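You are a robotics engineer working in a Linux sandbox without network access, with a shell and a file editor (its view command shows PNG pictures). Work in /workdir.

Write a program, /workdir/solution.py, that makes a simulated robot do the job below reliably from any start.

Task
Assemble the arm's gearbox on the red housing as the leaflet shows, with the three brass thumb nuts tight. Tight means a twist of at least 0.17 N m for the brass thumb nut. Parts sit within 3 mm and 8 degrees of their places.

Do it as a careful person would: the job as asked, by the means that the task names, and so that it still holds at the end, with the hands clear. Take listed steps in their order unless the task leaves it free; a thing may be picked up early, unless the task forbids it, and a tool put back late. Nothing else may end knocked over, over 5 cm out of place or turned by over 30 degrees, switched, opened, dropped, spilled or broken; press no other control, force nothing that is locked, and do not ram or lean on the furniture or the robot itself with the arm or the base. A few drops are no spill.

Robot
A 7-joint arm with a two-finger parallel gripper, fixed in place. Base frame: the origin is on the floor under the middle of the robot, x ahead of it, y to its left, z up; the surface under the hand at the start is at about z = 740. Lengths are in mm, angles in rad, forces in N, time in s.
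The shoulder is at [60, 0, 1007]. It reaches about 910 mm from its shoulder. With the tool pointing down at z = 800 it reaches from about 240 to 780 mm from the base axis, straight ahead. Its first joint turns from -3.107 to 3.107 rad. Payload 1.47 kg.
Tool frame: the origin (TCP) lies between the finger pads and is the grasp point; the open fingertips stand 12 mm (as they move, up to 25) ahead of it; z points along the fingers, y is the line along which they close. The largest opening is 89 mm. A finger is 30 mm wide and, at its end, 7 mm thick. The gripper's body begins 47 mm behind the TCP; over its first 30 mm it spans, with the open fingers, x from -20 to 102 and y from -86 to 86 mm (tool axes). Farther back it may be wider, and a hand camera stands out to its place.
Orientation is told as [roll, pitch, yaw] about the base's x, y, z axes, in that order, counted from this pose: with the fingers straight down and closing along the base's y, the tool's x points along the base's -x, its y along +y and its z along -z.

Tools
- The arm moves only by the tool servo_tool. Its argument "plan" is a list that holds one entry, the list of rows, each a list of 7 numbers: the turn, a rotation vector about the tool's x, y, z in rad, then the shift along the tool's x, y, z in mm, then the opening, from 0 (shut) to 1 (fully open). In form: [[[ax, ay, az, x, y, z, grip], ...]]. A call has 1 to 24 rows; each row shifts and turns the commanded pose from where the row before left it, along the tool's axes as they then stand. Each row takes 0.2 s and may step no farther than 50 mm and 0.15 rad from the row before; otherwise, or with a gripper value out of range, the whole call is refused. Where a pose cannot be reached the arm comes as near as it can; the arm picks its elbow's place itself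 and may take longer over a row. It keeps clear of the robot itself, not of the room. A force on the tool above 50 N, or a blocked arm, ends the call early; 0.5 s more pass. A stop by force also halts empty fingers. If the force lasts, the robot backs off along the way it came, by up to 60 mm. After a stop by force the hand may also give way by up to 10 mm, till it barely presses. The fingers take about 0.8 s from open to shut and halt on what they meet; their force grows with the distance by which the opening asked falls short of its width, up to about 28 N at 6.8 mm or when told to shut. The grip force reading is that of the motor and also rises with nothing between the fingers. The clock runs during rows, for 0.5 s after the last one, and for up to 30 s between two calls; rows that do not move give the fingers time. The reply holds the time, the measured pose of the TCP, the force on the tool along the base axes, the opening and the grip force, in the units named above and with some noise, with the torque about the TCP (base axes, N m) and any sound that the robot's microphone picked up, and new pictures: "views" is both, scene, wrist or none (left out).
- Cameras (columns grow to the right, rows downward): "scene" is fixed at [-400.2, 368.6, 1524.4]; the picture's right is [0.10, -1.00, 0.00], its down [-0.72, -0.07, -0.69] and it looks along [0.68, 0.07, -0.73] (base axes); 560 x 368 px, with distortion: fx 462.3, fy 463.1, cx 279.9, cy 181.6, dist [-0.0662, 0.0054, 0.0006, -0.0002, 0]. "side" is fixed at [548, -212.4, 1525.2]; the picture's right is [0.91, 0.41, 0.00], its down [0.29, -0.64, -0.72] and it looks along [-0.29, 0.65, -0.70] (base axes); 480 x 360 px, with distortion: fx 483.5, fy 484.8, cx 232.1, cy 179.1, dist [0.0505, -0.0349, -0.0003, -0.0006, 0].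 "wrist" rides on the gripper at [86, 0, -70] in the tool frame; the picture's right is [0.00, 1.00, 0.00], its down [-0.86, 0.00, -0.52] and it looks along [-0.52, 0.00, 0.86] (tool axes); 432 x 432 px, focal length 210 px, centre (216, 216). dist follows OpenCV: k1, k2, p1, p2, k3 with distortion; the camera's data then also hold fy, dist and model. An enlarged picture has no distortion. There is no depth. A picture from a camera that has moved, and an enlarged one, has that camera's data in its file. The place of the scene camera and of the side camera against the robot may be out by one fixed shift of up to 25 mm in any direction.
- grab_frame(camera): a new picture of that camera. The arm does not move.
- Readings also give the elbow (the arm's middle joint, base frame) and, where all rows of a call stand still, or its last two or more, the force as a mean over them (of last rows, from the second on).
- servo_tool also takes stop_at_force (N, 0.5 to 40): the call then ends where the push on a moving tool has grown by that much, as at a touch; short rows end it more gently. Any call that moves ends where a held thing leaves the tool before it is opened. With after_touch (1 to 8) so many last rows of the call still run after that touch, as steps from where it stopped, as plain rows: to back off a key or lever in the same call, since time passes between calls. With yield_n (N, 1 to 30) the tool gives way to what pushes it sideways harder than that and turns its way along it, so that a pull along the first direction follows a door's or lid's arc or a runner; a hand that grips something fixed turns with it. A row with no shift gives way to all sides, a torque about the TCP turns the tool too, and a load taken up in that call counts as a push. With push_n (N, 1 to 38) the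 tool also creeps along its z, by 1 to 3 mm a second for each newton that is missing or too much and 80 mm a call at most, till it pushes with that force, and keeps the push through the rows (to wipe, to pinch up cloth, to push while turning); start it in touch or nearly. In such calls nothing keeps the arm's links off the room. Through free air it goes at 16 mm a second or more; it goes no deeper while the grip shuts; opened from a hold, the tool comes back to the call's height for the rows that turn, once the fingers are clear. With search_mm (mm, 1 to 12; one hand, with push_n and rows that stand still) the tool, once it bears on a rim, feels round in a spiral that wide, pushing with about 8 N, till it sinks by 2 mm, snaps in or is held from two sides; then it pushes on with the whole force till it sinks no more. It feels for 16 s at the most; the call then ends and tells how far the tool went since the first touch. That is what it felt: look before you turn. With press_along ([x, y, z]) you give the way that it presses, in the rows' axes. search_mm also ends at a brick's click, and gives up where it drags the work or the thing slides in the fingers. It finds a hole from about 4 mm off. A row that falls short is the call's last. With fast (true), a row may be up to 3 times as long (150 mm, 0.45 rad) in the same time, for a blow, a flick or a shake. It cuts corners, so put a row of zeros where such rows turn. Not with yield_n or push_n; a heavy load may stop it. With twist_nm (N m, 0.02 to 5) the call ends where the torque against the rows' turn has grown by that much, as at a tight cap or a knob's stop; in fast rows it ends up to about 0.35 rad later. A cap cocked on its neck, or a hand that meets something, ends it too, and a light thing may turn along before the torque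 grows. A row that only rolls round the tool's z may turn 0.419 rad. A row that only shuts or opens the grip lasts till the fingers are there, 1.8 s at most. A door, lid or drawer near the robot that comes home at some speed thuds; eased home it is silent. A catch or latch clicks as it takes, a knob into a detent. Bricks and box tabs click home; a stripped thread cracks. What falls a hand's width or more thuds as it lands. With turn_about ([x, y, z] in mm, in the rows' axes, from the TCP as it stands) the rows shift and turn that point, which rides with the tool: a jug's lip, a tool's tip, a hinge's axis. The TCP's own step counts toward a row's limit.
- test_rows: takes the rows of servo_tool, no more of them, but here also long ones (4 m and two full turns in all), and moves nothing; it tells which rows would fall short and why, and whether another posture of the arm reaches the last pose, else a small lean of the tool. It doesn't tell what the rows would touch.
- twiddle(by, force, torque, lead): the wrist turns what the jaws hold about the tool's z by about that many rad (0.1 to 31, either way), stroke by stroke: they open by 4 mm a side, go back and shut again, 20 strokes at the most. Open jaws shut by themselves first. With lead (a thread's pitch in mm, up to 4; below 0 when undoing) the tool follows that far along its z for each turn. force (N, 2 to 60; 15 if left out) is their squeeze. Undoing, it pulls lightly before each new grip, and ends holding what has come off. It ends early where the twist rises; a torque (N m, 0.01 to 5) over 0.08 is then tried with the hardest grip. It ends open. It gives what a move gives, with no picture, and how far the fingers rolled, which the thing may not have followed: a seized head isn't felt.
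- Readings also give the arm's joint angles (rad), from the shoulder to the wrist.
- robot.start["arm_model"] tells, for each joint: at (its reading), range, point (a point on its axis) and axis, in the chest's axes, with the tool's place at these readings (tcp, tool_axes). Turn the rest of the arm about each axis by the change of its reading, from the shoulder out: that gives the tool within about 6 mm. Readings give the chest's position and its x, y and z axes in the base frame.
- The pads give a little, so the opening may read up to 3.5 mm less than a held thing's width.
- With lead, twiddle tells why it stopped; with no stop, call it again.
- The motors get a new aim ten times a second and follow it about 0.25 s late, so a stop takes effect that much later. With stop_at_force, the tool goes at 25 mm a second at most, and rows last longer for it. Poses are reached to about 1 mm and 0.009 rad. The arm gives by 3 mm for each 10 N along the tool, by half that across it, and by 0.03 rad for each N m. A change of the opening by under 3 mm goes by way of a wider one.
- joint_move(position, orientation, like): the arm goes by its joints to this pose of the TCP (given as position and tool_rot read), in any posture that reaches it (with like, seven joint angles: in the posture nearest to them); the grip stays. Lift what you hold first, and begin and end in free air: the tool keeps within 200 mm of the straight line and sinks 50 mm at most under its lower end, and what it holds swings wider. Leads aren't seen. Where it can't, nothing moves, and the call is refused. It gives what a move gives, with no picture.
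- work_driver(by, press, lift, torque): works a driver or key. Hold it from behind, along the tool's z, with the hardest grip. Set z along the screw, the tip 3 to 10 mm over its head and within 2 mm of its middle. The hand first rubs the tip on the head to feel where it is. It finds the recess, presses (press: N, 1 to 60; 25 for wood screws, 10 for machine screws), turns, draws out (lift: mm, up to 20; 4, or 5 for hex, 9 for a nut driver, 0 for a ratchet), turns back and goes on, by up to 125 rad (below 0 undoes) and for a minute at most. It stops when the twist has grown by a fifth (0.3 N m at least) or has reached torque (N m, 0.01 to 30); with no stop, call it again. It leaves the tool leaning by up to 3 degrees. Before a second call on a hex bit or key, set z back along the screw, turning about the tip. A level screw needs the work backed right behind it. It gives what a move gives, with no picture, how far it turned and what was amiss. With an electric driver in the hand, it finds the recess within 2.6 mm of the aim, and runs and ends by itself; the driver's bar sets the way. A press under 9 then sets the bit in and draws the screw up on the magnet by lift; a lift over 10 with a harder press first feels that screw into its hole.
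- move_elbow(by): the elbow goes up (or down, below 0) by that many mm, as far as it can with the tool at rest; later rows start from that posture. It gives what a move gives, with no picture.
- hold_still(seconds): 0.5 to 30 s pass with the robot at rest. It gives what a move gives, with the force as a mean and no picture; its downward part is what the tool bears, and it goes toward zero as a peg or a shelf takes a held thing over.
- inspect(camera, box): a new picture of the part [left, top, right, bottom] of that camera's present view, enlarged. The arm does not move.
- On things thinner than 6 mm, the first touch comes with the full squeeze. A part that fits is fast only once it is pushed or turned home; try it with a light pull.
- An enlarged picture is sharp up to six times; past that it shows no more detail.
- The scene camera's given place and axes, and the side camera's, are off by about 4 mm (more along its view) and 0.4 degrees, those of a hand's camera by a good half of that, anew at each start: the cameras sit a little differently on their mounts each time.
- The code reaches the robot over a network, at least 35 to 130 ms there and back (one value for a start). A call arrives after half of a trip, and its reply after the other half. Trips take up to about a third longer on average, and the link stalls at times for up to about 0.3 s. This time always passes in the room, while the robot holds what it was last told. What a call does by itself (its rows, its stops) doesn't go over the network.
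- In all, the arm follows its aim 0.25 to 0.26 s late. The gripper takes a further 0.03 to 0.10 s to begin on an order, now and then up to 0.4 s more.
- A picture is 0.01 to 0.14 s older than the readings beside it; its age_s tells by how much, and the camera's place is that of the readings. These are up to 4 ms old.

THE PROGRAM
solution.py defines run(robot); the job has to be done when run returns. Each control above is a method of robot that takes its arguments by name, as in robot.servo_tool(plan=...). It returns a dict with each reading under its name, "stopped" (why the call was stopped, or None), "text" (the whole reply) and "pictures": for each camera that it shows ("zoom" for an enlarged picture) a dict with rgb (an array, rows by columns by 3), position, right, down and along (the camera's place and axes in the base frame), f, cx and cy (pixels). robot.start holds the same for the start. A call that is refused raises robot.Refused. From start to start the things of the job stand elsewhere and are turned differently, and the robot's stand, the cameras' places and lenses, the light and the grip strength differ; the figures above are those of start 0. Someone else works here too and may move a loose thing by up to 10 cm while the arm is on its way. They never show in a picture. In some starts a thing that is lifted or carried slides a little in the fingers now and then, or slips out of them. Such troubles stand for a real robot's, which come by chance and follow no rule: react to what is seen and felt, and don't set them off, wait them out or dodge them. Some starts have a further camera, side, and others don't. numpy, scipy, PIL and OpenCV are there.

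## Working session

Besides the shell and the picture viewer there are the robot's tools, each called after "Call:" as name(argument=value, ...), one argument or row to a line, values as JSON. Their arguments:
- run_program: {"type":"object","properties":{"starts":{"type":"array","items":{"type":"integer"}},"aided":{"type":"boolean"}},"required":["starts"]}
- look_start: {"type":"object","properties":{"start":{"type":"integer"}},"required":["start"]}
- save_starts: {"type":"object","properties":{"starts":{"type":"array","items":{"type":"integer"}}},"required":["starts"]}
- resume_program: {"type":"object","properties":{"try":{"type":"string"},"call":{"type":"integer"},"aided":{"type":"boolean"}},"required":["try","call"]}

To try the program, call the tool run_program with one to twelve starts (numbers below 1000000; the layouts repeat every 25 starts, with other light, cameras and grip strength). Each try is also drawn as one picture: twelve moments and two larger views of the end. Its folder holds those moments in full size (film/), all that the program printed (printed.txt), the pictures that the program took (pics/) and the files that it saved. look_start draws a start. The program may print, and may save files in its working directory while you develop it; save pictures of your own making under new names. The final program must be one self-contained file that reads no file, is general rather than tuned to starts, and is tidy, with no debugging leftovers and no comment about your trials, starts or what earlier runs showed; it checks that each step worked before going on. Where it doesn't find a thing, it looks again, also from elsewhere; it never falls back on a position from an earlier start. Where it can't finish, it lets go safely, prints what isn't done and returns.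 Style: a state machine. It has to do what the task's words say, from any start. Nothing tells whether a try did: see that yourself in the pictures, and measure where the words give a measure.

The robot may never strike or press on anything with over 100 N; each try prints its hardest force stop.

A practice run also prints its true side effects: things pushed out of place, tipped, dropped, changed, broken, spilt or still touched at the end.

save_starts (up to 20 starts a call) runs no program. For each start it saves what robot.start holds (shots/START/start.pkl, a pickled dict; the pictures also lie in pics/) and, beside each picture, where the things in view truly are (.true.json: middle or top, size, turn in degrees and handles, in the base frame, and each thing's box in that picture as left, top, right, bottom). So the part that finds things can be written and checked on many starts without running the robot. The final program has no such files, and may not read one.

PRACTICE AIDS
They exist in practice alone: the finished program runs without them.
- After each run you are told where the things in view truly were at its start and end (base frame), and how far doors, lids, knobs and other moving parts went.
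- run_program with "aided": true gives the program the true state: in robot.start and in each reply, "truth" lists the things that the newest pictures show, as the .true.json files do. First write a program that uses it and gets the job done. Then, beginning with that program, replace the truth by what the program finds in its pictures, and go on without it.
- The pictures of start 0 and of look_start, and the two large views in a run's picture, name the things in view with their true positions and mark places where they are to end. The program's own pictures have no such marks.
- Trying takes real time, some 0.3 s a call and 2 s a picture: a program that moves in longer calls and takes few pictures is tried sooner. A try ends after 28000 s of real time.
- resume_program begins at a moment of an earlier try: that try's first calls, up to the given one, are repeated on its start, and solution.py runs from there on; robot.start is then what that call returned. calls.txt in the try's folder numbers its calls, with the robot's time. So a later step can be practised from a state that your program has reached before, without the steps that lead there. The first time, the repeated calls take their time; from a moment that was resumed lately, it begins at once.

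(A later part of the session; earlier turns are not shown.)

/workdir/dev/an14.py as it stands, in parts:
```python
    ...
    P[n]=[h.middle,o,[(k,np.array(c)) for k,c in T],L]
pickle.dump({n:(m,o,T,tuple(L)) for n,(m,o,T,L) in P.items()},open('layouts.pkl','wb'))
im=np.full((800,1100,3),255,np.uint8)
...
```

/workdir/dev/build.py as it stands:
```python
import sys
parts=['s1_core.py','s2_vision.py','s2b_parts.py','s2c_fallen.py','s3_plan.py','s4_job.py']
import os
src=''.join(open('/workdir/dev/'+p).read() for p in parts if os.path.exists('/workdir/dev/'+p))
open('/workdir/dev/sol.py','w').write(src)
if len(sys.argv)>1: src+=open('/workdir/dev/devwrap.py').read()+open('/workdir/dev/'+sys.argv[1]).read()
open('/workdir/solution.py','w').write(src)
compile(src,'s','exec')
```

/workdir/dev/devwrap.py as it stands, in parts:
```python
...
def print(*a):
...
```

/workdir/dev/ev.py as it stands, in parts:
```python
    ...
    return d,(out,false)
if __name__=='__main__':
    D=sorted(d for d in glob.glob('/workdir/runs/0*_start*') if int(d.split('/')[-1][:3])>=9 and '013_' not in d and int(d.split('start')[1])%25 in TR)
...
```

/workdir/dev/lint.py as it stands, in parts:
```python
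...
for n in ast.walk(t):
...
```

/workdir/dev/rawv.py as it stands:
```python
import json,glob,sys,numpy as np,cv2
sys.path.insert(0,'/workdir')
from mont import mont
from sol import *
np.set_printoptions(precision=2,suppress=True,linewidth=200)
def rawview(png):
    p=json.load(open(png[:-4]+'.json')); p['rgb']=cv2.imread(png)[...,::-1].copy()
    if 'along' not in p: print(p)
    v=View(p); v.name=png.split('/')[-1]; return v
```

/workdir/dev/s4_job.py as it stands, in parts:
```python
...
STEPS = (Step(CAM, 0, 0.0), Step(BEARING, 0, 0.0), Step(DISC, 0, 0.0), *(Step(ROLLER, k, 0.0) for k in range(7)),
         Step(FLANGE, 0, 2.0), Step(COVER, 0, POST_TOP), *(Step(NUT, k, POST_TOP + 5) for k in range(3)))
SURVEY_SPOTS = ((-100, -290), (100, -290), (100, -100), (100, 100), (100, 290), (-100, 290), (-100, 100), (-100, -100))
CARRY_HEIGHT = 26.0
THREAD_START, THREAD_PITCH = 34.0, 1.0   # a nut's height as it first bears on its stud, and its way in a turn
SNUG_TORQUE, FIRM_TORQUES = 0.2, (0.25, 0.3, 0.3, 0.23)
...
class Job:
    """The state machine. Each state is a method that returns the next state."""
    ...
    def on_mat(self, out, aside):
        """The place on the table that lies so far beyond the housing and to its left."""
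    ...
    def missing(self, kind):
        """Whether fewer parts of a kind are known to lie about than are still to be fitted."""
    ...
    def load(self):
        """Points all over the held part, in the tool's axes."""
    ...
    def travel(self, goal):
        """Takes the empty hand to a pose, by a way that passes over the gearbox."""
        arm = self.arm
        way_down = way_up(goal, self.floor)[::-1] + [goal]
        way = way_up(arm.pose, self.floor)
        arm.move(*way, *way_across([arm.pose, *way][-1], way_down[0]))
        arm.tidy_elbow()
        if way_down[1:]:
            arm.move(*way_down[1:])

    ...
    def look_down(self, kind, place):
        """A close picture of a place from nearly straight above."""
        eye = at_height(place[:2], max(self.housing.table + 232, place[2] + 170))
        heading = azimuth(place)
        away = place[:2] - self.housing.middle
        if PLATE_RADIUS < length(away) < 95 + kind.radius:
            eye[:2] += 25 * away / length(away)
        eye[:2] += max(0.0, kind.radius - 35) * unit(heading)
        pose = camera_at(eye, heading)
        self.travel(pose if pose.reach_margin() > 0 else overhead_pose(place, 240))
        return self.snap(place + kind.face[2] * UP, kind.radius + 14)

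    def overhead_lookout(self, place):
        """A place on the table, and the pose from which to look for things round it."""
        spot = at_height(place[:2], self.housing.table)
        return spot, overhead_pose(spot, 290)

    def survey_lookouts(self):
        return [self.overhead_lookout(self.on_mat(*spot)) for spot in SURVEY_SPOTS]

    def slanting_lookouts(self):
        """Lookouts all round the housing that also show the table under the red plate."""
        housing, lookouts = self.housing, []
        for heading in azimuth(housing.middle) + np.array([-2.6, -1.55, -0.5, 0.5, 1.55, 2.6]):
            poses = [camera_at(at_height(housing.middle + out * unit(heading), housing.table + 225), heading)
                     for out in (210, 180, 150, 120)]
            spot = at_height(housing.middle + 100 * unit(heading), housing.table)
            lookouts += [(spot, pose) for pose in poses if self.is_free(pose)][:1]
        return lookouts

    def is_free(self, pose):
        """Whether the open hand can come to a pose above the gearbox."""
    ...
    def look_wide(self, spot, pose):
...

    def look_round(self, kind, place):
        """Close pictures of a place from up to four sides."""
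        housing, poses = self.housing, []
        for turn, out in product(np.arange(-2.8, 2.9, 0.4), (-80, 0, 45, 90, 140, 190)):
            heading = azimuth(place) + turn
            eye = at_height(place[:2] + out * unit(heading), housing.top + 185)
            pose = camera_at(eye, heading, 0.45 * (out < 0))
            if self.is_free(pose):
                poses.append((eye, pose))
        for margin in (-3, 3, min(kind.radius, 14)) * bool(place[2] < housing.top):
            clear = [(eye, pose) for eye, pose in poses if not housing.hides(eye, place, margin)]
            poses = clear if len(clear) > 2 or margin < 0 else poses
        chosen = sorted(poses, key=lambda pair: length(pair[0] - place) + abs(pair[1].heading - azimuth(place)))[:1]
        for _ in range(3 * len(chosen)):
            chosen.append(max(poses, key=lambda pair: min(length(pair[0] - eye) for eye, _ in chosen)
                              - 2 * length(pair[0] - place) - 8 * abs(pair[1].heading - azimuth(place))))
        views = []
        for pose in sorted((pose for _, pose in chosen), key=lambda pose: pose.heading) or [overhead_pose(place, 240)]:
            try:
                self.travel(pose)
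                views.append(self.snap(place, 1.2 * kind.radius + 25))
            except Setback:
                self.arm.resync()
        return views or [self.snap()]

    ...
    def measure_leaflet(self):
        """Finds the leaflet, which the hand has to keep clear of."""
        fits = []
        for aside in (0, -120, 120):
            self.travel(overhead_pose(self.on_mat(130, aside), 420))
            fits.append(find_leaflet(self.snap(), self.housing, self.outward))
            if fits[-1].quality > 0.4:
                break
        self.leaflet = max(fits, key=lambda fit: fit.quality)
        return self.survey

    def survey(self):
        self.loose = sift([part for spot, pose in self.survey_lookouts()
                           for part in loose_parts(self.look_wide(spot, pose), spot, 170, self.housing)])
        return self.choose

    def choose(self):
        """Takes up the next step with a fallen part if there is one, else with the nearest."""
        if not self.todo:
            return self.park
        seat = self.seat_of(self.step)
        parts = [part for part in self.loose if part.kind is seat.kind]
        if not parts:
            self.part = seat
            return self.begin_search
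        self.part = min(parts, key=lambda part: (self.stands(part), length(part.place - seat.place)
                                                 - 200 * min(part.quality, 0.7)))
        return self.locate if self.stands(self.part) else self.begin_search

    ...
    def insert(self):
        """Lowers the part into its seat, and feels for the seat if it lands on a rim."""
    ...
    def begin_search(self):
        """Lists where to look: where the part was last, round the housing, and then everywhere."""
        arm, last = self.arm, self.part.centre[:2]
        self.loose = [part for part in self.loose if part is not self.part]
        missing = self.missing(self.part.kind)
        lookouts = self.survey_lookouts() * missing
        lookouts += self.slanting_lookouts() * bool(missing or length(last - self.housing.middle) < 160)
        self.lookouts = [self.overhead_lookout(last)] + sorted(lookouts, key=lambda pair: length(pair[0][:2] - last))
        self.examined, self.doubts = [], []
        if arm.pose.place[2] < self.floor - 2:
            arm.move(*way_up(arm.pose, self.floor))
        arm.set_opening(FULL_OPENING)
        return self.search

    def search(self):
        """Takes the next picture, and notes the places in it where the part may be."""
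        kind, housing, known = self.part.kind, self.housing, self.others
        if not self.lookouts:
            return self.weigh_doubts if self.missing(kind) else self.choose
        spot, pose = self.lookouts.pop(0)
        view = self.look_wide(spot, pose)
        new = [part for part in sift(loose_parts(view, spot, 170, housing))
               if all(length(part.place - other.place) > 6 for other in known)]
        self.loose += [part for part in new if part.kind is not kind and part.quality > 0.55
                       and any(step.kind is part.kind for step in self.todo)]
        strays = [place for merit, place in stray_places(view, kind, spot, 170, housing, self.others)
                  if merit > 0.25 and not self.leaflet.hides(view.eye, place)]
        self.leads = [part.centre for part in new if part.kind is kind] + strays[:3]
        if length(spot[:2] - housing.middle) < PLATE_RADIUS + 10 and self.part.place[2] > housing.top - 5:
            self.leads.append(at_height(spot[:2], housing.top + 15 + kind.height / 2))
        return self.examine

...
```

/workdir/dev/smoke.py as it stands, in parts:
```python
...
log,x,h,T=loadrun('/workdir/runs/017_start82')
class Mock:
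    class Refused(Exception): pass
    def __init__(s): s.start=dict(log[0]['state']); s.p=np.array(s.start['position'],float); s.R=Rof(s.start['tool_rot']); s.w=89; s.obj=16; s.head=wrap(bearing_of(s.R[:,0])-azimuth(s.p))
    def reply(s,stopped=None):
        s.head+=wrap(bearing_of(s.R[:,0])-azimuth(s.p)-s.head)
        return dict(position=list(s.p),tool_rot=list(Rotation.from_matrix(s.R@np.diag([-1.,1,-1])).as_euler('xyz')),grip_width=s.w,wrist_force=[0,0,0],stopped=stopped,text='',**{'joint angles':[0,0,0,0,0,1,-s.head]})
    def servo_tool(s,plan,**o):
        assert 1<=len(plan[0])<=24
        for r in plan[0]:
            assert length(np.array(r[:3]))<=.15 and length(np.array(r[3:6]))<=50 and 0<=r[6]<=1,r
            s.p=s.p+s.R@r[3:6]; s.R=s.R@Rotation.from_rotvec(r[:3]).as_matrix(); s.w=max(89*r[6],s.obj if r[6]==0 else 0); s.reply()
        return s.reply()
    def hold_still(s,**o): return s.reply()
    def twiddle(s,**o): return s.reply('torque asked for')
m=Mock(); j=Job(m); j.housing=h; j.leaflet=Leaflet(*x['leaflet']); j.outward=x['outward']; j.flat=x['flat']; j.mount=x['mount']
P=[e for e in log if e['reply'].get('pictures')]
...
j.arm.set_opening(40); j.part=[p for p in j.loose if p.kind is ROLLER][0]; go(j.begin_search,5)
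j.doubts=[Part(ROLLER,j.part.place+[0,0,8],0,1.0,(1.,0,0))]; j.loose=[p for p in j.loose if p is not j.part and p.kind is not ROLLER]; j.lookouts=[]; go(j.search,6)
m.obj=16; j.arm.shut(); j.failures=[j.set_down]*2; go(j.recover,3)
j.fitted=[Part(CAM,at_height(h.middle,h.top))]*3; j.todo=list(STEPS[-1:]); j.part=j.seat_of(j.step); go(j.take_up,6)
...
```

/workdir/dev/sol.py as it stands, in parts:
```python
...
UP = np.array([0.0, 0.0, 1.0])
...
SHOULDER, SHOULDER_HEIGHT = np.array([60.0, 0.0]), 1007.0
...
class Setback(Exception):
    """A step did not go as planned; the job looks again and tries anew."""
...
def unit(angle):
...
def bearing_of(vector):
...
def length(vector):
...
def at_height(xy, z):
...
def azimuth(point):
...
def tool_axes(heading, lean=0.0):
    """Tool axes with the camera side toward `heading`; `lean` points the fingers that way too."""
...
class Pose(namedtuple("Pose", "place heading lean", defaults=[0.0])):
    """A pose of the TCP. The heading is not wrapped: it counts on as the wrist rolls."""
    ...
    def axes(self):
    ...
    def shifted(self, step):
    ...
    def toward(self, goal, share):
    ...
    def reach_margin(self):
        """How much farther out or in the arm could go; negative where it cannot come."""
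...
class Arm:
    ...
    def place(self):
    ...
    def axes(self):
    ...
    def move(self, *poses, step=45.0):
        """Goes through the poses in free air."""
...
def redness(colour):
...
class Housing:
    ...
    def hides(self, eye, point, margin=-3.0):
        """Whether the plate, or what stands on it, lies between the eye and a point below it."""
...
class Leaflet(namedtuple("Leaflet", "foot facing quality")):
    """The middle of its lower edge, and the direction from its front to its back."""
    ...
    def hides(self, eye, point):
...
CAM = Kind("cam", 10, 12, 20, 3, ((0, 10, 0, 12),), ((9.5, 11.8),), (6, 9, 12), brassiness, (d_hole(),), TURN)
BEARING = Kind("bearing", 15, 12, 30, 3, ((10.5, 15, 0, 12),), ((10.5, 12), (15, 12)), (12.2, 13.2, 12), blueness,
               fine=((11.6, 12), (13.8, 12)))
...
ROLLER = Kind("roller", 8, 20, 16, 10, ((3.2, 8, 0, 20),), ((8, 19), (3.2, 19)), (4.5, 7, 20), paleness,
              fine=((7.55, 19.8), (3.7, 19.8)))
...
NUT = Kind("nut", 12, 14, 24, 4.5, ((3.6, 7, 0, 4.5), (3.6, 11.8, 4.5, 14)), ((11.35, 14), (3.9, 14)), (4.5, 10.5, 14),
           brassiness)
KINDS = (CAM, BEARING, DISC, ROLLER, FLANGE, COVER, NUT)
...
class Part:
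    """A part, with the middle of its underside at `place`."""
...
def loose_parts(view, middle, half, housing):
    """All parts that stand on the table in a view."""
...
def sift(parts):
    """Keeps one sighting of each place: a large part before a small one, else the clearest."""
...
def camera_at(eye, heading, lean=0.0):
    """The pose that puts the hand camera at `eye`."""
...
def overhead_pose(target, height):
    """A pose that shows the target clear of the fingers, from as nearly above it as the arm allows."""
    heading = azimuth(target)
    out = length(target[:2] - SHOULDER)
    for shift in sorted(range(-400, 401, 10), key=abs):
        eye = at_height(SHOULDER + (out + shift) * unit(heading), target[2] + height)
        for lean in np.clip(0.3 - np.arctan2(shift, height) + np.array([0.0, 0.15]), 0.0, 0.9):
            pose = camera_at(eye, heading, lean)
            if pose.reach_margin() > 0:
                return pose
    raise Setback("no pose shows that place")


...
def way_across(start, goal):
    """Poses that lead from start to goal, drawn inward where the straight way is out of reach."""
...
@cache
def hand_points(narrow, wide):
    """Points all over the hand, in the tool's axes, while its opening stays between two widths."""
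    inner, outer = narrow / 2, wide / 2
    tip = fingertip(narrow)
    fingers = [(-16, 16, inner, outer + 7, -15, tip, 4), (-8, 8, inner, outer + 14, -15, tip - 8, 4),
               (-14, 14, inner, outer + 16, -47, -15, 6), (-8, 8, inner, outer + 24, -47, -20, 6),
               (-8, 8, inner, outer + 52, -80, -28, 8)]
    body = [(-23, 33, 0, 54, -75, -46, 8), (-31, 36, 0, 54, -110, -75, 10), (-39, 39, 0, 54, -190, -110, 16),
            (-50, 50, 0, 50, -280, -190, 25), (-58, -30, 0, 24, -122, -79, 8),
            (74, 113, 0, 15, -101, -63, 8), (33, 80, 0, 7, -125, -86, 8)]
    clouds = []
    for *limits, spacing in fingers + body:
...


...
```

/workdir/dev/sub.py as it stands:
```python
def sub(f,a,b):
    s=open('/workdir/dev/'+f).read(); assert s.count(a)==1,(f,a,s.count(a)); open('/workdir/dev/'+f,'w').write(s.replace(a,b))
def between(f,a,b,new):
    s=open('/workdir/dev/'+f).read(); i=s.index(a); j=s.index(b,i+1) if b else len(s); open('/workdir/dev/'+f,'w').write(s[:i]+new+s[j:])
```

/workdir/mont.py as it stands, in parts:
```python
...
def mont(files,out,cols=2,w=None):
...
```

View /workdir/tmp.png

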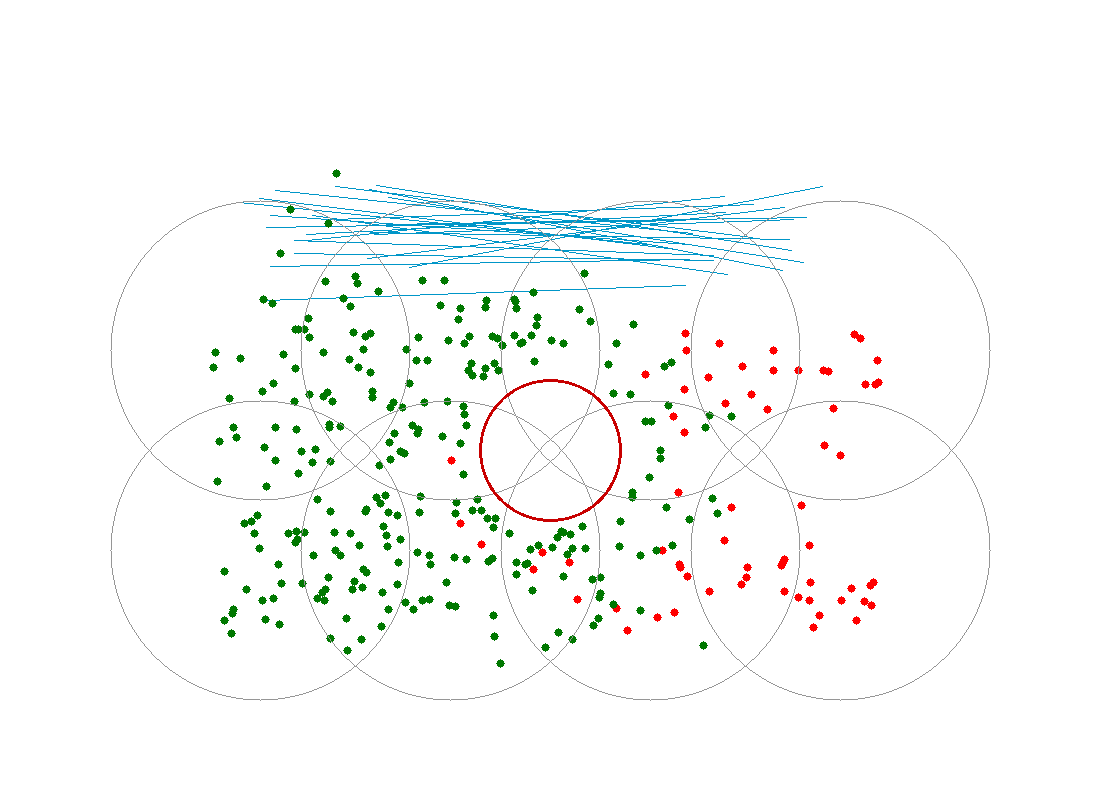

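```bash
cd /workdir/dev; cat > edit23.py <<'E'
from sub import *
sub('s3_plan.py','''@cache
def hand_points''','''def way_round(start, goal, leaflet, hand):
    """Poses that lead from start to goal, in front of the leaflet where the straight way meets it."""
    def gap(pose):
        return leaflet.gap(pose.place + hand @ pose.axes.T).min()

    needed = min(15, gap(start) - 1, gap(goal) - 1)
    for pulls in sorted(product(range(0, 241, 40), repeat=2), key=sum):
        first, last = (pose.shifted(at_height(-pull * unit(leaflet.facing), 0.0))
                       for pose, pull in zip((start, goal), pulls))
        if all(gap(first.toward(last, share)) > needed for share in np.linspace(0, 1, 25)):
            return [first] * bool(pulls[0]) + way_across(first, last) + [goal] * bool(pulls[1])
    raise Setback("the leaflet is in the way")


@cache
def hand_points''')
sub('s3_plan.py','for shift in sorted(range(-400, 401, 10), key=abs):','for shift in sorted(range(-600, 401, 10), key=abs):')
sub('s4_job.py','''SURVEY_SPOTS = ((-100, -290), (100, -290), (100, -100), (100, 100), (100, 290), (-100, 290), (-100, 100), (-100, -100))
''','''MAT_SPOTS = ((-100, -290), (100, -290), (100, -100), (100, 100), (100, 290), (-100, 290), (-100, 100), (-100, -100))
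FRINGE_SPOTS = ((-100, -480), (100, -480), (290, -400), (290, -200), (290, 200), (290, 400), (100, 480), (-100, 480))
''')
sub('s4_job.py','''        """Takes the empty hand to a pose, by a way that passes over the gearbox."""''','''        """Takes the empty hand to a pose, by a way that passes over the gearbox and round the leaflet."""''')
sub('s4_job.py','''        arm.move(*way, *way_across([arm.pose, *way][-1], way_down[0]))
''','''        hand = hand_points(round(arm.width), round(arm.width))
        arm.move(*way, *way_round([arm.pose, *way][-1], way_down[0], self.leaflet, hand))
''')
sub('s4_job.py','''            self.travel(overhead_pose(self.on_mat(130, aside), 420))''','''            self.arm.move(overhead_pose(self.on_mat(130, aside), HIGH_LOOKOUT))''')
sub('s4_job.py','CARRY_HEIGHT = 26.0\n','LOW_LOOKOUT, HIGH_LOOKOUT, CARRY_HEIGHT = 290.0, 420.0, 26.0   # over the table\n')
sub('s4_job.py','''        pose = camera_at(eye, heading)
        self.travel(pose if pose.reach_margin() > 0 else overhead_pose(place, 240))
''','''        poses = camera_at(eye, heading), overhead_pose(place, 240)
        self.travel(next(filter(self.is_free, poses), overhead_pose(place, HIGH_LOOKOUT)))
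''')
between('s4_job.py','    def overhead_lookout','    def slanting_lookouts','''    def overhead_lookout(self, place):
        """A place on the table, and the pose from which to look for things round it."""
        spot = at_height(place[:2], self.housing.table)
        pose = overhead_pose(spot, LOW_LOOKOUT)
        return spot, pose if self.is_free(pose) else overhead_pose(spot, HIGH_LOOKOUT)

    def mat_lookouts(self):
        return [self.overhead_lookout(self.on_mat(*spot)) for spot in MAT_SPOTS]

    def fringe_lookouts(self):
        """Lookouts for the table round the mat, from above whatever else stands there."""
        spots = [self.on_mat(*spot) for spot in FRINGE_SPOTS]
        return [(spot, overhead_pose(spot, HIGH_LOOKOUT)) for spot in spots if length(spot[:2] - SHOULDER) < 1020]

''')
sub('s4_job.py','''    def look_round(self''','''    def parts_in(self, view, spot):
        """The parts that stand round a spot, leaving out those pictured on the leaflet."""
        return [part for part in loose_parts(view, spot, 170, self.housing)
                if not self.leaflet.hides(view.eye, part.top)]

    def look_round(self''')
between('s4_job.py','    def survey(self)','    def choose','''    def survey(self):
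        """Lists the parts on the mat, and those on the table round it if any is missing."""
        seen = []
        for lookouts in (self.mat_lookouts(), self.fringe_lookouts()):
            seen += [part for spot, pose in lookouts for part in self.parts_in(self.look_wide(spot, pose), spot)]
            self.loose = sift(seen)
            if not any(map(self.missing, KINDS)):
                break
        return self.choose

''')
sub('s4_job.py','''        lookouts = self.survey_lookouts() * missing
''','''        lookouts = (self.mat_lookouts() + self.fringe_lookouts()) * missing
''')
sub('s4_job.py','sift(loose_parts(view, spot, 170, housing))','sift(self.parts_in(view, spot))')
E
python3 edit23.py; python3 build.py; python3 lint.py; awk 'length>120 {print FILENAME": "FNR": "length}' sol.py; OMP_NUM_THREADS=1 python3 smoke.py
cat > kin.py <<'E'
# kinematic check of the leaflet gap / reach for parts anywhere on the table
from data import *
import sol,sys
from multiprocessing import Pool
src=open('smoke.py').read(); log=[dict(state=pickle.load(open('/workdir/shots/12/start.pkl','rb')))]
exec(src[src.index('class Mock'):src.index('m=Mock()')])
P=pickle.load(open('layouts.pkl','rb'))
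class M(Mock):
    def reply(s,stopped=None):
        if getattr(s,'j',None):
            pts=s.p+hand_points(round(s.w),round(s.w))@s.R.T
            g=s.j.leaflet.gap(pts).min()
            st=Pose(s.p,bearing_of(s.R[:,0]),np.arcsin(s.R[2,0])).stretch
            if g<s.g[0]: s.g=(g,s.tag)
            if st>s.st[0]: s.st=(st,s.tag)
            if st<s.lo[0]: s.lo=(st,s.tag)
            s.hi=max(s.hi,s.p[2]*(s.tag in('set_down','carry')))
        return super().reply(stopped)
def setup(n):
    mid,o,T,L=P[n]; m=M(); m.p=at_height(mid,1000.); m.R=tool_axes(azimuth(mid)); m.head=0; m.start=m.reply()
    j=Job(m); j.housing=Housing(np.array(mid),798.,o); j.outward=o; j.leaflet=Leaflet(*L); j.snap=lambda *a:None
    m.j=j; m.g=(99,''); m.st=(0,''); m.lo=(999,''); m.hi=0; m.tag=''
    return m,j
def trial(a):
    n,seed=a; r=np.random.default_rng(seed); m,j=setup(n)
    if seed==0:
        m.tag='look'
        try:
            for s,p in j.mat_lookouts()+j.fringe_lookouts(): j.travel(p)
            L=j.mat_lookouts()+j.fringe_lookouts()+j.slanting_lookouts()
            for k in r.integers(len(L),size=60): j.travel(L[k][1])
        except Setback as e: return n,'lookouts',str(e)
        return n,'lookouts',len(j.fringe_lookouts()),m.g,m.st,m.lo
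    kind=[ROLLER,NUT,BEARING][seed%3]
    while True:
        q=(r.uniform(150,340),r.choice([-1,1])*r.uniform(100,420)); pl=j.on_mat(*q)
        if 45<j.leaflet.gap(pl)<130 and length(pl[:2]-SHOULDER)<870: break
        if r.random()<.0005: return None
    j.travel(Pose(at_height(j.housing.middle,j.floor+5),azimuth(j.housing.middle)+r.uniform(-2,2)))
    j.part=Part(kind,pl,0,1); j.loose=[j.part]; j.todo=[s for s in STEPS if s.kind is kind]; j.fitted=[Part(CAM,at_height(j.housing.middle,798.))]*3; m.obj=kind.waist
    sol.measure_part=lambda v,p,*a:Part(p.kind,p.place,p.turn,1.0); sol.find_part=lambda v,k,pl,*a:Part(k,pl,0,1.0); j.clear_of_fingers=lambda v:None
    class V: eye=pl+300*UP
    j.snap=lambda *a:V
    st=j.locate; names=[]
    try:
        for _ in range(7):
            m.tag=st.__name__; names.append(m.tag); st=st()
            if st in(j.check_hold,j.begin_search): break
    except (Setback,GiveUp) as e: names.append('!'+str(e))
    return n,kind.name,np.round(q),round(length(pl[:2]-SHOULDER)),round(j.leaflet.gap(pl)),m.g,m.st,m.lo,round(m.hi-740),' '.join(names)
def fmt(x): return '('+' '.join(map(fmt,x))+')' if isinstance(x,tuple) else f'{x:.0f}' if isinstance(x,float) else str(x)
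if __name__=='__main__':
    A=[(n,0) for n in P] if sys.argv[1]=='l' else [(n,100*n+s) for n in P for s in range(1,1+int(sys.argv[2]))]
    for r in Pool(2).map(trial,A):
        if r: print(fmt(r))
E
time OMP_NUM_THREADS=1 python3 kin.py l
```

```text
survey choose locate grip carry check_hold insert release check_height check_turn choose locate grip carry -> check_hold
begin_search search examine search examine -> search
search weigh_doubts take_up grip set_down begin_search -> search
recover put_down begin_search -> search
take_up take_hold_of_nut tighten release check_height! recover -> begin_search
park -> None
make_room GiveUp the hand cannot get at the nut
measure_leaflet -> survey
Leaflet(foot=array([463.26, 691.02, 739.5 ]), facing=np.float64(0.659140577199278), quality=0.540007472038269) (array([463.26, 691.02, 739.5 ]), np.float64(0.659140577199278), 210.0)
5.493762706749136 5.493762706749136
(0 lookouts 8 (80 look) (639 look) (232 look))
(1 lookouts 8 (65 look) (634 look) (257 look))
(2 lookouts 8 (32 look) (637 look) (274 look))
(3 lookouts 8 (66 look) (637 look) (272 look))
(4 lookouts 8 (74 look) (639 look) (233 look))
(5 lookouts 7 (99 ) (638 look) (360 look))
(10 lookouts 8 (41 look) (640 look) (184 look))
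(6 lookouts 8 (29 look) (638 look) (190 look))
(7 lookouts 8 (69 look) (638 look) (271 look))
(8 lookouts 8 (66 look) (635 look) (183 look))
(9 lookouts 8 (78 look) (640 look) (314 look))
(11 lookouts 8 (47 look) (625 look) (157 look))
(12 lookouts 8 (40 look) (637 look) (193 look))
(13 lookouts 8 (41 look) (639 look) (231 look))
(14 lookouts 8 (64 look) (638 look) (272 look))
(15 lookouts 8 (56 look) (641 look) (231 look))
(16 lookouts 8 (31 look) (640 look) (231 look))
(17 lookouts 8 (73 look) (638 look) (264 look))
(18 lookouts 8 (69 look) (638 look) (218 look))
(19 lookouts 8 (47 look) (634 look) (182 look))
(20 lookouts 8 (48 look) (640 look) (271 look))
(21 lookouts 8 (61 look) (641 look) (315 look))
real	0m22.107s
user	0m42.140s
sys	0m0.106s
```

```bash
cd /workdir/dev; python3 - <<'E'
from sub import *
sub('s4_job.py','''            self.arm.move(overhead_pose(self.on_mat(130, aside), HIGH_LOOKOUT))''','''            self.arm.move(*way_across(self.arm.pose, overhead_pose(self.on_mat(130, aside), HIGH_LOOKOUT)))''')
E
python3 build.py; time OMP_NUM_THREADS=1 python3 kin.py p 4
```

```text
(0 nut [ 189. -184.] 673 56 (10 carry) (610 grip) (464 ) 132 locate grip carry)
(0 bearing [ 264. -333.] 761 130 (48 set_down) (616 locate) (397 locate) 115 locate grip set_down choose locate grip carry)
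(0 roller [ 168. -239.] 654 79 (22 carry) (591 grip) (464 locate) 138 locate grip carry)
(0 nut [183. 274.] 816 60 (33 grip) (632 grip) (438 locate) 132 locate grip set_down choose locate grip carry)
(1 bearing [279. 251.] 838 72 (9 grip) (635 locate) (438 locate) 131 locate grip set_down choose locate grip carry)
(1 roller [280. 248.] 838 70 (10 grip) (636 grip) (414 locate) 120 locate grip set_down choose locate grip carry)
(1 nut [276. 240.] 831 61 (9 grip) (629 locate) (438 locate) 133 locate grip set_down choose locate grip carry)
(1 bearing [159. 181.] 702 59 (9 carry) (638 grip) (452 carry) 115 locate grip carry)
(2 roller [ 194. -237.] 732 102 (32 grip) (626 grip) (468 locate) 138 locate grip set_down choose locate grip carry)
(2 nut [ 207. -241.] 745 107 (33 grip) (640 grip) (468 locate) 132 locate grip set_down choose locate grip carry)
(2 bearing [ 189. -256.] 728 121 (45 carry) (634 grip) (470 locate) 115 locate grip set_down choose locate grip carry)
(2 roller [ 294. -198.] 830 67 (11 grip) (641 locate) (384 locate) 138 locate grip set_down choose locate grip carry)
(3 nut [158. 286.] 817 114 (85 grip) (632 grip) (436 locate) 132 locate grip set_down choose locate grip carry)
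(3 bearing [186. 179.] 791 72 (36 grip) (640 grip) (472 locate) 131 locate grip set_down choose locate grip carry)
(3 roller [ 151. -286.] 699 90 (38 carry) (635 grip) (495 ) 138 locate grip carry)
(3 nut [ 151. -112.] 686 72 (21 grip) (623 grip) (495 ) 132 locate grip carry)
(4 bearing [ 323. -290.] 814 122 (39 set_down) (631 grip) (362 locate) 115 locate grip set_down choose locate grip carry)
(4 roller [ 200. -177.] 685 54 (18 grip) (622 grip) (464 ) 138 locate grip carry)
(4 nut [ 184. -189.] 669 71 (13 carry) (605 grip) (464 ) 133 locate grip carry)
(4 bearing [ 152. -231.] 638 107 (40 carry) (576 grip) (456 carry) 128 locate grip carry)
(5 roller [165. 158.] 839 96 (73 grip) (639 locate) (410 locate) 138 locate grip set_down choose locate grip carry)
(5 nut [ 177. -361.] 857 121 (45 grip) (638 locate) (430 locate) 132 locate grip set_down choose locate grip carry)
(5 bearing [ 172. -121.] 808 46 (24 grip) (626 grip) (442 locate) 115 locate grip set_down choose locate grip carry)
(5 roller [ 152. -290.] 813 55 (33 grip) (626 grip) (437 locate) 138 locate grip set_down choose locate grip carry)
(10 bearing [169. 158.] 663 54 (19 grip) (600 grip) (380 carry) 115 locate grip carry)
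(10 roller [222. 339.] 807 99 (28 grip) (619 grip) (390 ) 120 locate grip set_down choose locate grip carry)
(10 nut [186. 258.] 729 51 (19 grip) (630 grip) (390 ) 132 locate grip set_down choose locate grip carry)
(10 bearing [ 300. -317.] 735 120 (23 locate) (639 grip) (366 locate) 115 locate grip set_down choose locate grip carry)
(6 nut [ 317. -292.] 748 126 (19 locate) (639 grip) (366 locate) 132 locate grip set_down choose locate grip carry)
(6 bearing [202. 363.] 834 108 (18 grip) (634 locate) (399 carry) 131 locate grip set_down choose locate grip carry)
(6 roller [ 293. -290.] 723 124 (28 locate) (618 grip) (366 locate) 138 locate grip set_down choose locate grip carry)
(6 nut [222. 339.] 834 83 (17 grip) (634 locate) (408 ) 132 locate grip set_down choose locate grip carry)
(7 bearing [ 210. -214.] 745 72 (17 grip) (600 locate) (446 locate) 115 locate grip set_down choose locate grip carry)
(7 roller [173. 286.] 831 88 (69 grip) (637 grip) (428 locate) 120 locate grip set_down choose locate grip carry)
(7 nut [159. 368.] 866 110 (89 grip) (640 set_down) (438 locate) 132 locate grip set_down choose locate grip carry)
(7 bearing [204. 270.] 850 55 (31 grip) (631 locate) (381 locate) 131 locate grip set_down choose locate grip carry)
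(8 roller [ 166. -180.] 591 66 (25 grip) (529 grip) (376 ) 138 locate grip carry)
(8 nut [228. 263.] 740 99 (28 grip) (640 grip) (376 ) 133 locate grip set_down choose locate grip carry)
(8 bearing [254. 226.] 745 61 (16 grip) (601 locate) (366 carry) 131 locate grip set_down choose locate grip carry)
(8 roller [ 167. -206.] 597 65 (23 grip) (535 grip) (376 ) 138 locate grip carry)
(9 nut [ 266. -249.] 866 113 (37 grip) (652 set_down) (439 locate) 132 locate grip set_down choose locate grip carry)
(9 bearing [177. 293.] 855 74 (51 grip) (636 locate) (381 locate) 131 locate grip set_down choose locate grip carry)
(9 roller [174. 287.] 849 76 (53 grip) (640 grip) (407 locate) 128 locate grip set_down choose locate grip carry)
(9 nut [ 205. -256.] 807 128 (53 grip) (623 grip) (439 locate) 132 locate grip set_down choose locate grip carry)
(11 roller [319. 361.] 802 111 (14 set_down) (641 grip) (322 ) 120 locate grip set_down choose locate grip carry)
(11 nut [253. 362.] 747 116 (26 set_down) (639 grip) (322 ) 133 locate grip set_down choose locate grip carry)
(11 bearing [ 193. -286.] 607 108 (35 carry) (545 grip) (310 carry) 128 locate grip carry)
(11 roller [ 164. -310.] 590 130 (71 grip) (528 grip) (322 ) 138 locate grip carry)
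(12 nut [ 250. -288.] 708 122 (4 carry) (639 grip) (394 ) 206 locate grip carry)
(12 bearing [159. 120.] 636 46 (18 grip) (574 grip) (385 carry) 115 locate grip carry)
(12 roller [ 161. -263.] 617 101 (33 carry) (554 grip) (394 ) 138 locate grip carry)
(12 nut [280. 371.] 861 117 (11 grip) (631 locate) (394 ) 133 locate grip set_down choose locate grip carry)
(13 bearing [ 156. -160.] 652 77 (21 grip) (589 grip) (422 carry) 131 locate grip carry)
(13 roller [ 180. -206.] 685 58 (19 grip) (622 grip) (430 ) 138 locate grip carry)
(13 nut [ 260. -292.] 786 59 (14 grip) (640 locate) (408 locate) 132 locate grip set_down choose locate grip carry)
(13 bearing [ 332. -332.] 866 107 (15 grip) (636 locate) (398 locate) 115 locate grip set_down choose locate grip carry)
(14 roller [ 258. -225.] 842 112 (30 set_down) (633 grip) (407 locate) 138 locate grip set_down choose locate grip carry)
(14 nut [ 262. -242.] 852 128 (38 grip) (634 locate) (440 locate) 133 locate grip set_down choose locate grip carry)
(14 bearing [175. 336.] 765 75 (42 grip) (619 locate) (473 carry) 131 locate grip set_down choose locate grip carry)
(14 roller [181. 272.] 749 62 (12 grip) (640 grip) (480 ) 120 locate grip set_down choose locate grip carry)
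(15 nut [ 181. -220.] 668 82 (5 carry) (605 grip) (449 ) 133 locate grip carry)
(15 bearing [ 174. -194.] 660 57 (7 carry) (597 grip) (440 carry) 131 locate grip carry)
(15 roller [ 234. -258.] 726 116 (46 grip) (621 grip) (428 locate) 138 locate grip set_down choose locate grip carry)
(15 nut [ 246. -192.] 732 50 (21 grip) (641 grip) (419 locate) 133 locate grip set_down choose locate grip carry)
(16 bearing [220. 386.] 830 106 (10 set_down) (631 locate) (407 locate) 131 locate grip set_down choose locate grip carry)
(16 roller [ 186. -255.] 702 115 (24 carry) (638 grip) (431 ) 138 locate grip carry)
(16 nut [169. 364.] 774 84 (15 grip) (629 locate) (431 ) 132 locate grip set_down choose locate grip carry)
(16 bearing [200. 346.] 791 66 (12 grip) (630 grip) (422 carry) 131 locate grip set_down choose locate grip carry)
(17 roller [ 226. -317.] 786 72 (16 grip) (641 locate) (448 locate) 138 locate grip set_down choose locate grip carry)
(17 nut [ 183. -175.] 715 45 (14 grip) (626 grip) (464 locate) 132 locate grip set_down choose locate grip carry)
(17 bearing [ 198. -352.] 770 107 (36 grip) (625 locate) (460 locate) 115 locate grip set_down choose locate grip carry)
(17 roller [152. 228.] 751 62 (40 grip) (641 grip) (477 ) 120 locate grip set_down choose locate grip carry)
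(18 nut [ 179. -130.] 659 50 (5 carry) (595 grip) (472 ) 133 locate grip carry)
(18 bearing [ 172. -214.] 642 77 (21 carry) (579 grip) (464 carry) 131 locate grip carry)
(18 roller [ 252. -252.] 721 117 (48 grip) (615 grip) (403 locate) 138 locate grip set_down choose locate grip carry)
(18 nut [173. 241.] 807 50 (22 grip) (650 set_down) (472 ) 133 locate grip set_down choose locate grip carry)
(19 bearing [175. 304.] 715 128 (72 grip) (621 grip) (365 carry) 131 locate grip set_down choose locate grip carry)
(19 roller [229. 273.] 745 107 (42 grip) (639 grip) (375 ) 120 locate grip set_down choose locate grip carry)
(19 nut [ 247. -331.] 705 67 (8 carry) (668 carry) (375 ) 245 locate grip carry)
(19 bearing [236. 212.] 723 47 (12 grip) (634 grip) (365 carry) 131 locate grip set_down choose locate grip carry)
(20 roller [181. 251.] 775 110 (37 grip) (639 grip) (478 ) 120 locate grip set_down choose locate grip carry)
(20 nut [183. 214.] 763 72 (14 grip) (641 grip) (478 ) 133 locate grip set_down choose locate grip carry)
(20 bearing [ 174. -212.] 728 76 (16 grip) (635 grip) (471 carry) 115 locate grip set_down choose locate grip carry)
(20 roller [ 205. -297.] 782 61 (39 grip) (636 locate) (463 locate) 138 locate grip set_down choose locate grip carry)
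(21 nut [178. 149.] 800 74 (47 grip) (615 grip) (471 locate) 132 locate grip set_down choose locate grip carry)
(21 bearing [ 173. -310.] 793 77 (13 grip) (611 grip) (440 locate) 115 locate grip set_down choose locate grip carry)
(21 roller [ 155. -121.] 743 45 (13 grip) (623 grip) (497 locate) 138 locate grip set_down choose locate grip carry)
(21 nut [204. 257.] 861 70 (51 grip) (645 set_down) (437 locate) 132 locate grip set_down choose locate grip carry)
real	1m3.019s
user	1m55.652s
sys	0m3.438s
```

```bash
cd /workdir/dev; cat > endv.py <<'E'
# per run: picture after the last roller / flange from above / cover from above / last nut
import sys,glob,cv2
sys.path.insert(0,'/workdir')
from mont import mont
ims=[]
for d in sorted(glob.glob(f'/workdir/runs/{sys.argv[1]}_start*'),key=lambda d:int(d.split('start')[1])):
    im=cv2.imread(d+'/film.png'); e=im[600:,760:1160].copy(); f=sorted(glob.glob(d+'/film/*'))
    ims.append(cv2.putText(cv2.imread(sorted(glob.glob(d+'/pics/*_zoom.png'),key=lambda p:int(p.split('/')[-1].split('_')[0]))[-4]),d.split('start')[1],(5,30),0,1,(255,255,255),2))
mont(ims,'/workdir/tmp.png',5,300)
E
python3 endv.py 021; ls ../runs/021_start12/film
```

```text
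00_0s.png
01_41s.png
02_72s.png
03_107s.png
04_156s.png
05_201s.png
06_289s.png
07_362s.png
08_583s.png
09_890s.png
10_1055s.png
11_1208s.png
```

View /workdir/tmp.png

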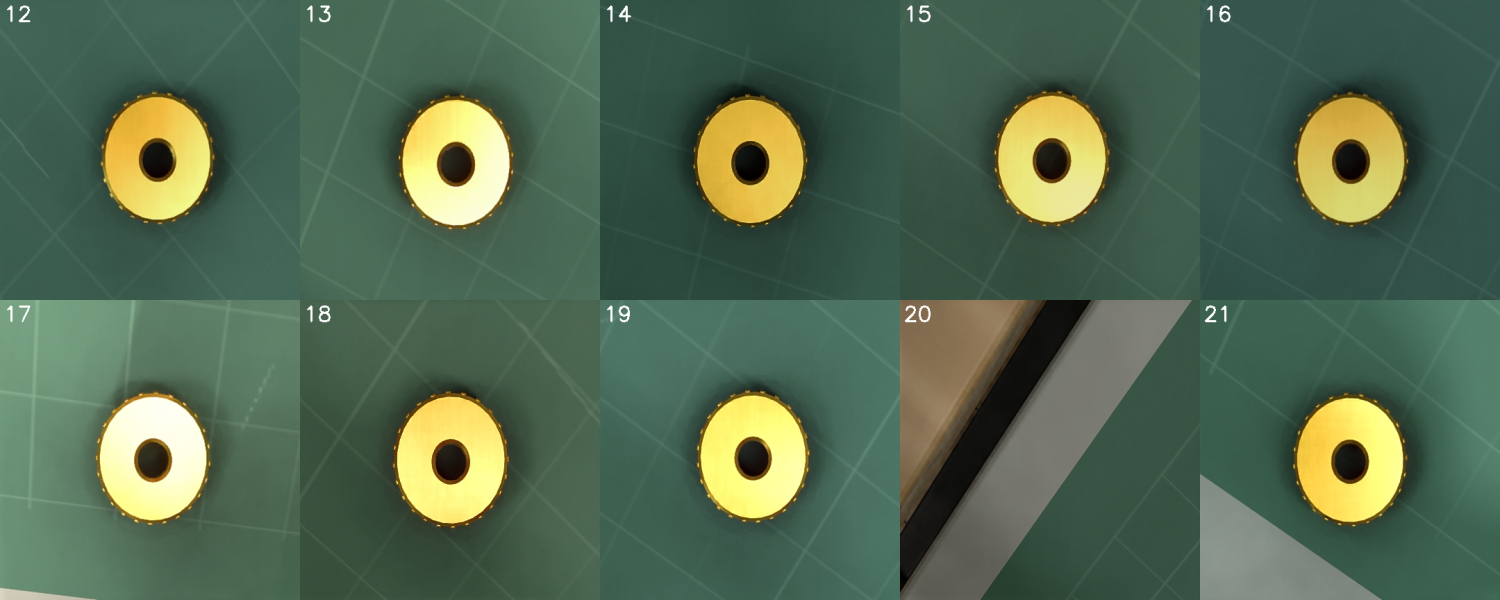

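```bash
cd /workdir/dev; cat > endv.py <<'E'
# per run: the flange and the cover from above, and the last nut
from rawv import *
ims=[]
D=sorted(glob.glob(f'/workdir/runs/{sys.argv[1]}_start*'),key=lambda d:int(d.split('start')[1]))
rows=[[],[],[]]
for d in D:
    F=sorted(glob.glob(d+'/pics/*_zoom.png'),key=lambda p:int(p.split('/')[-1].split('_')[0])); V=[rawview(f) for f in F[-70:]]
    red=[v for v in V if (redness(v.image)>.3).mean()>.1 and abs(v.axes[2,2]+.857)<.02]
    fl=[v for v in red if 1000<v.eye[2]<1012 and 700<v.focal[0]<1100 or 965<v.eye[2]<976 and 480<v.focal[0]<760]
    co=[v for v in red if 985<v.eye[2]<996 and v.focal[0]<520]
    for r,L in zip(rows,(fl,co,V)):
        im=L[-1].image.astype('u1')[...,::-1].copy() if L else np.zeros((432,432,3),'u1')
        r.append(cv2.putText(im,d.split('start')[1],(5,30),0,1,(255,255,255),2))
n=(len(D)+1)//2; pad=lambda L:L+[np.zeros((432,432,3),'u1')]*(n-len(L))
mont([i for h in (slice(0,n),slice(n,None)) for r in rows[:2] for i in pad(r[h])],'/workdir/tmp.png',n,280)
E
python3 endv.py 021
```

```text
(no output)
```

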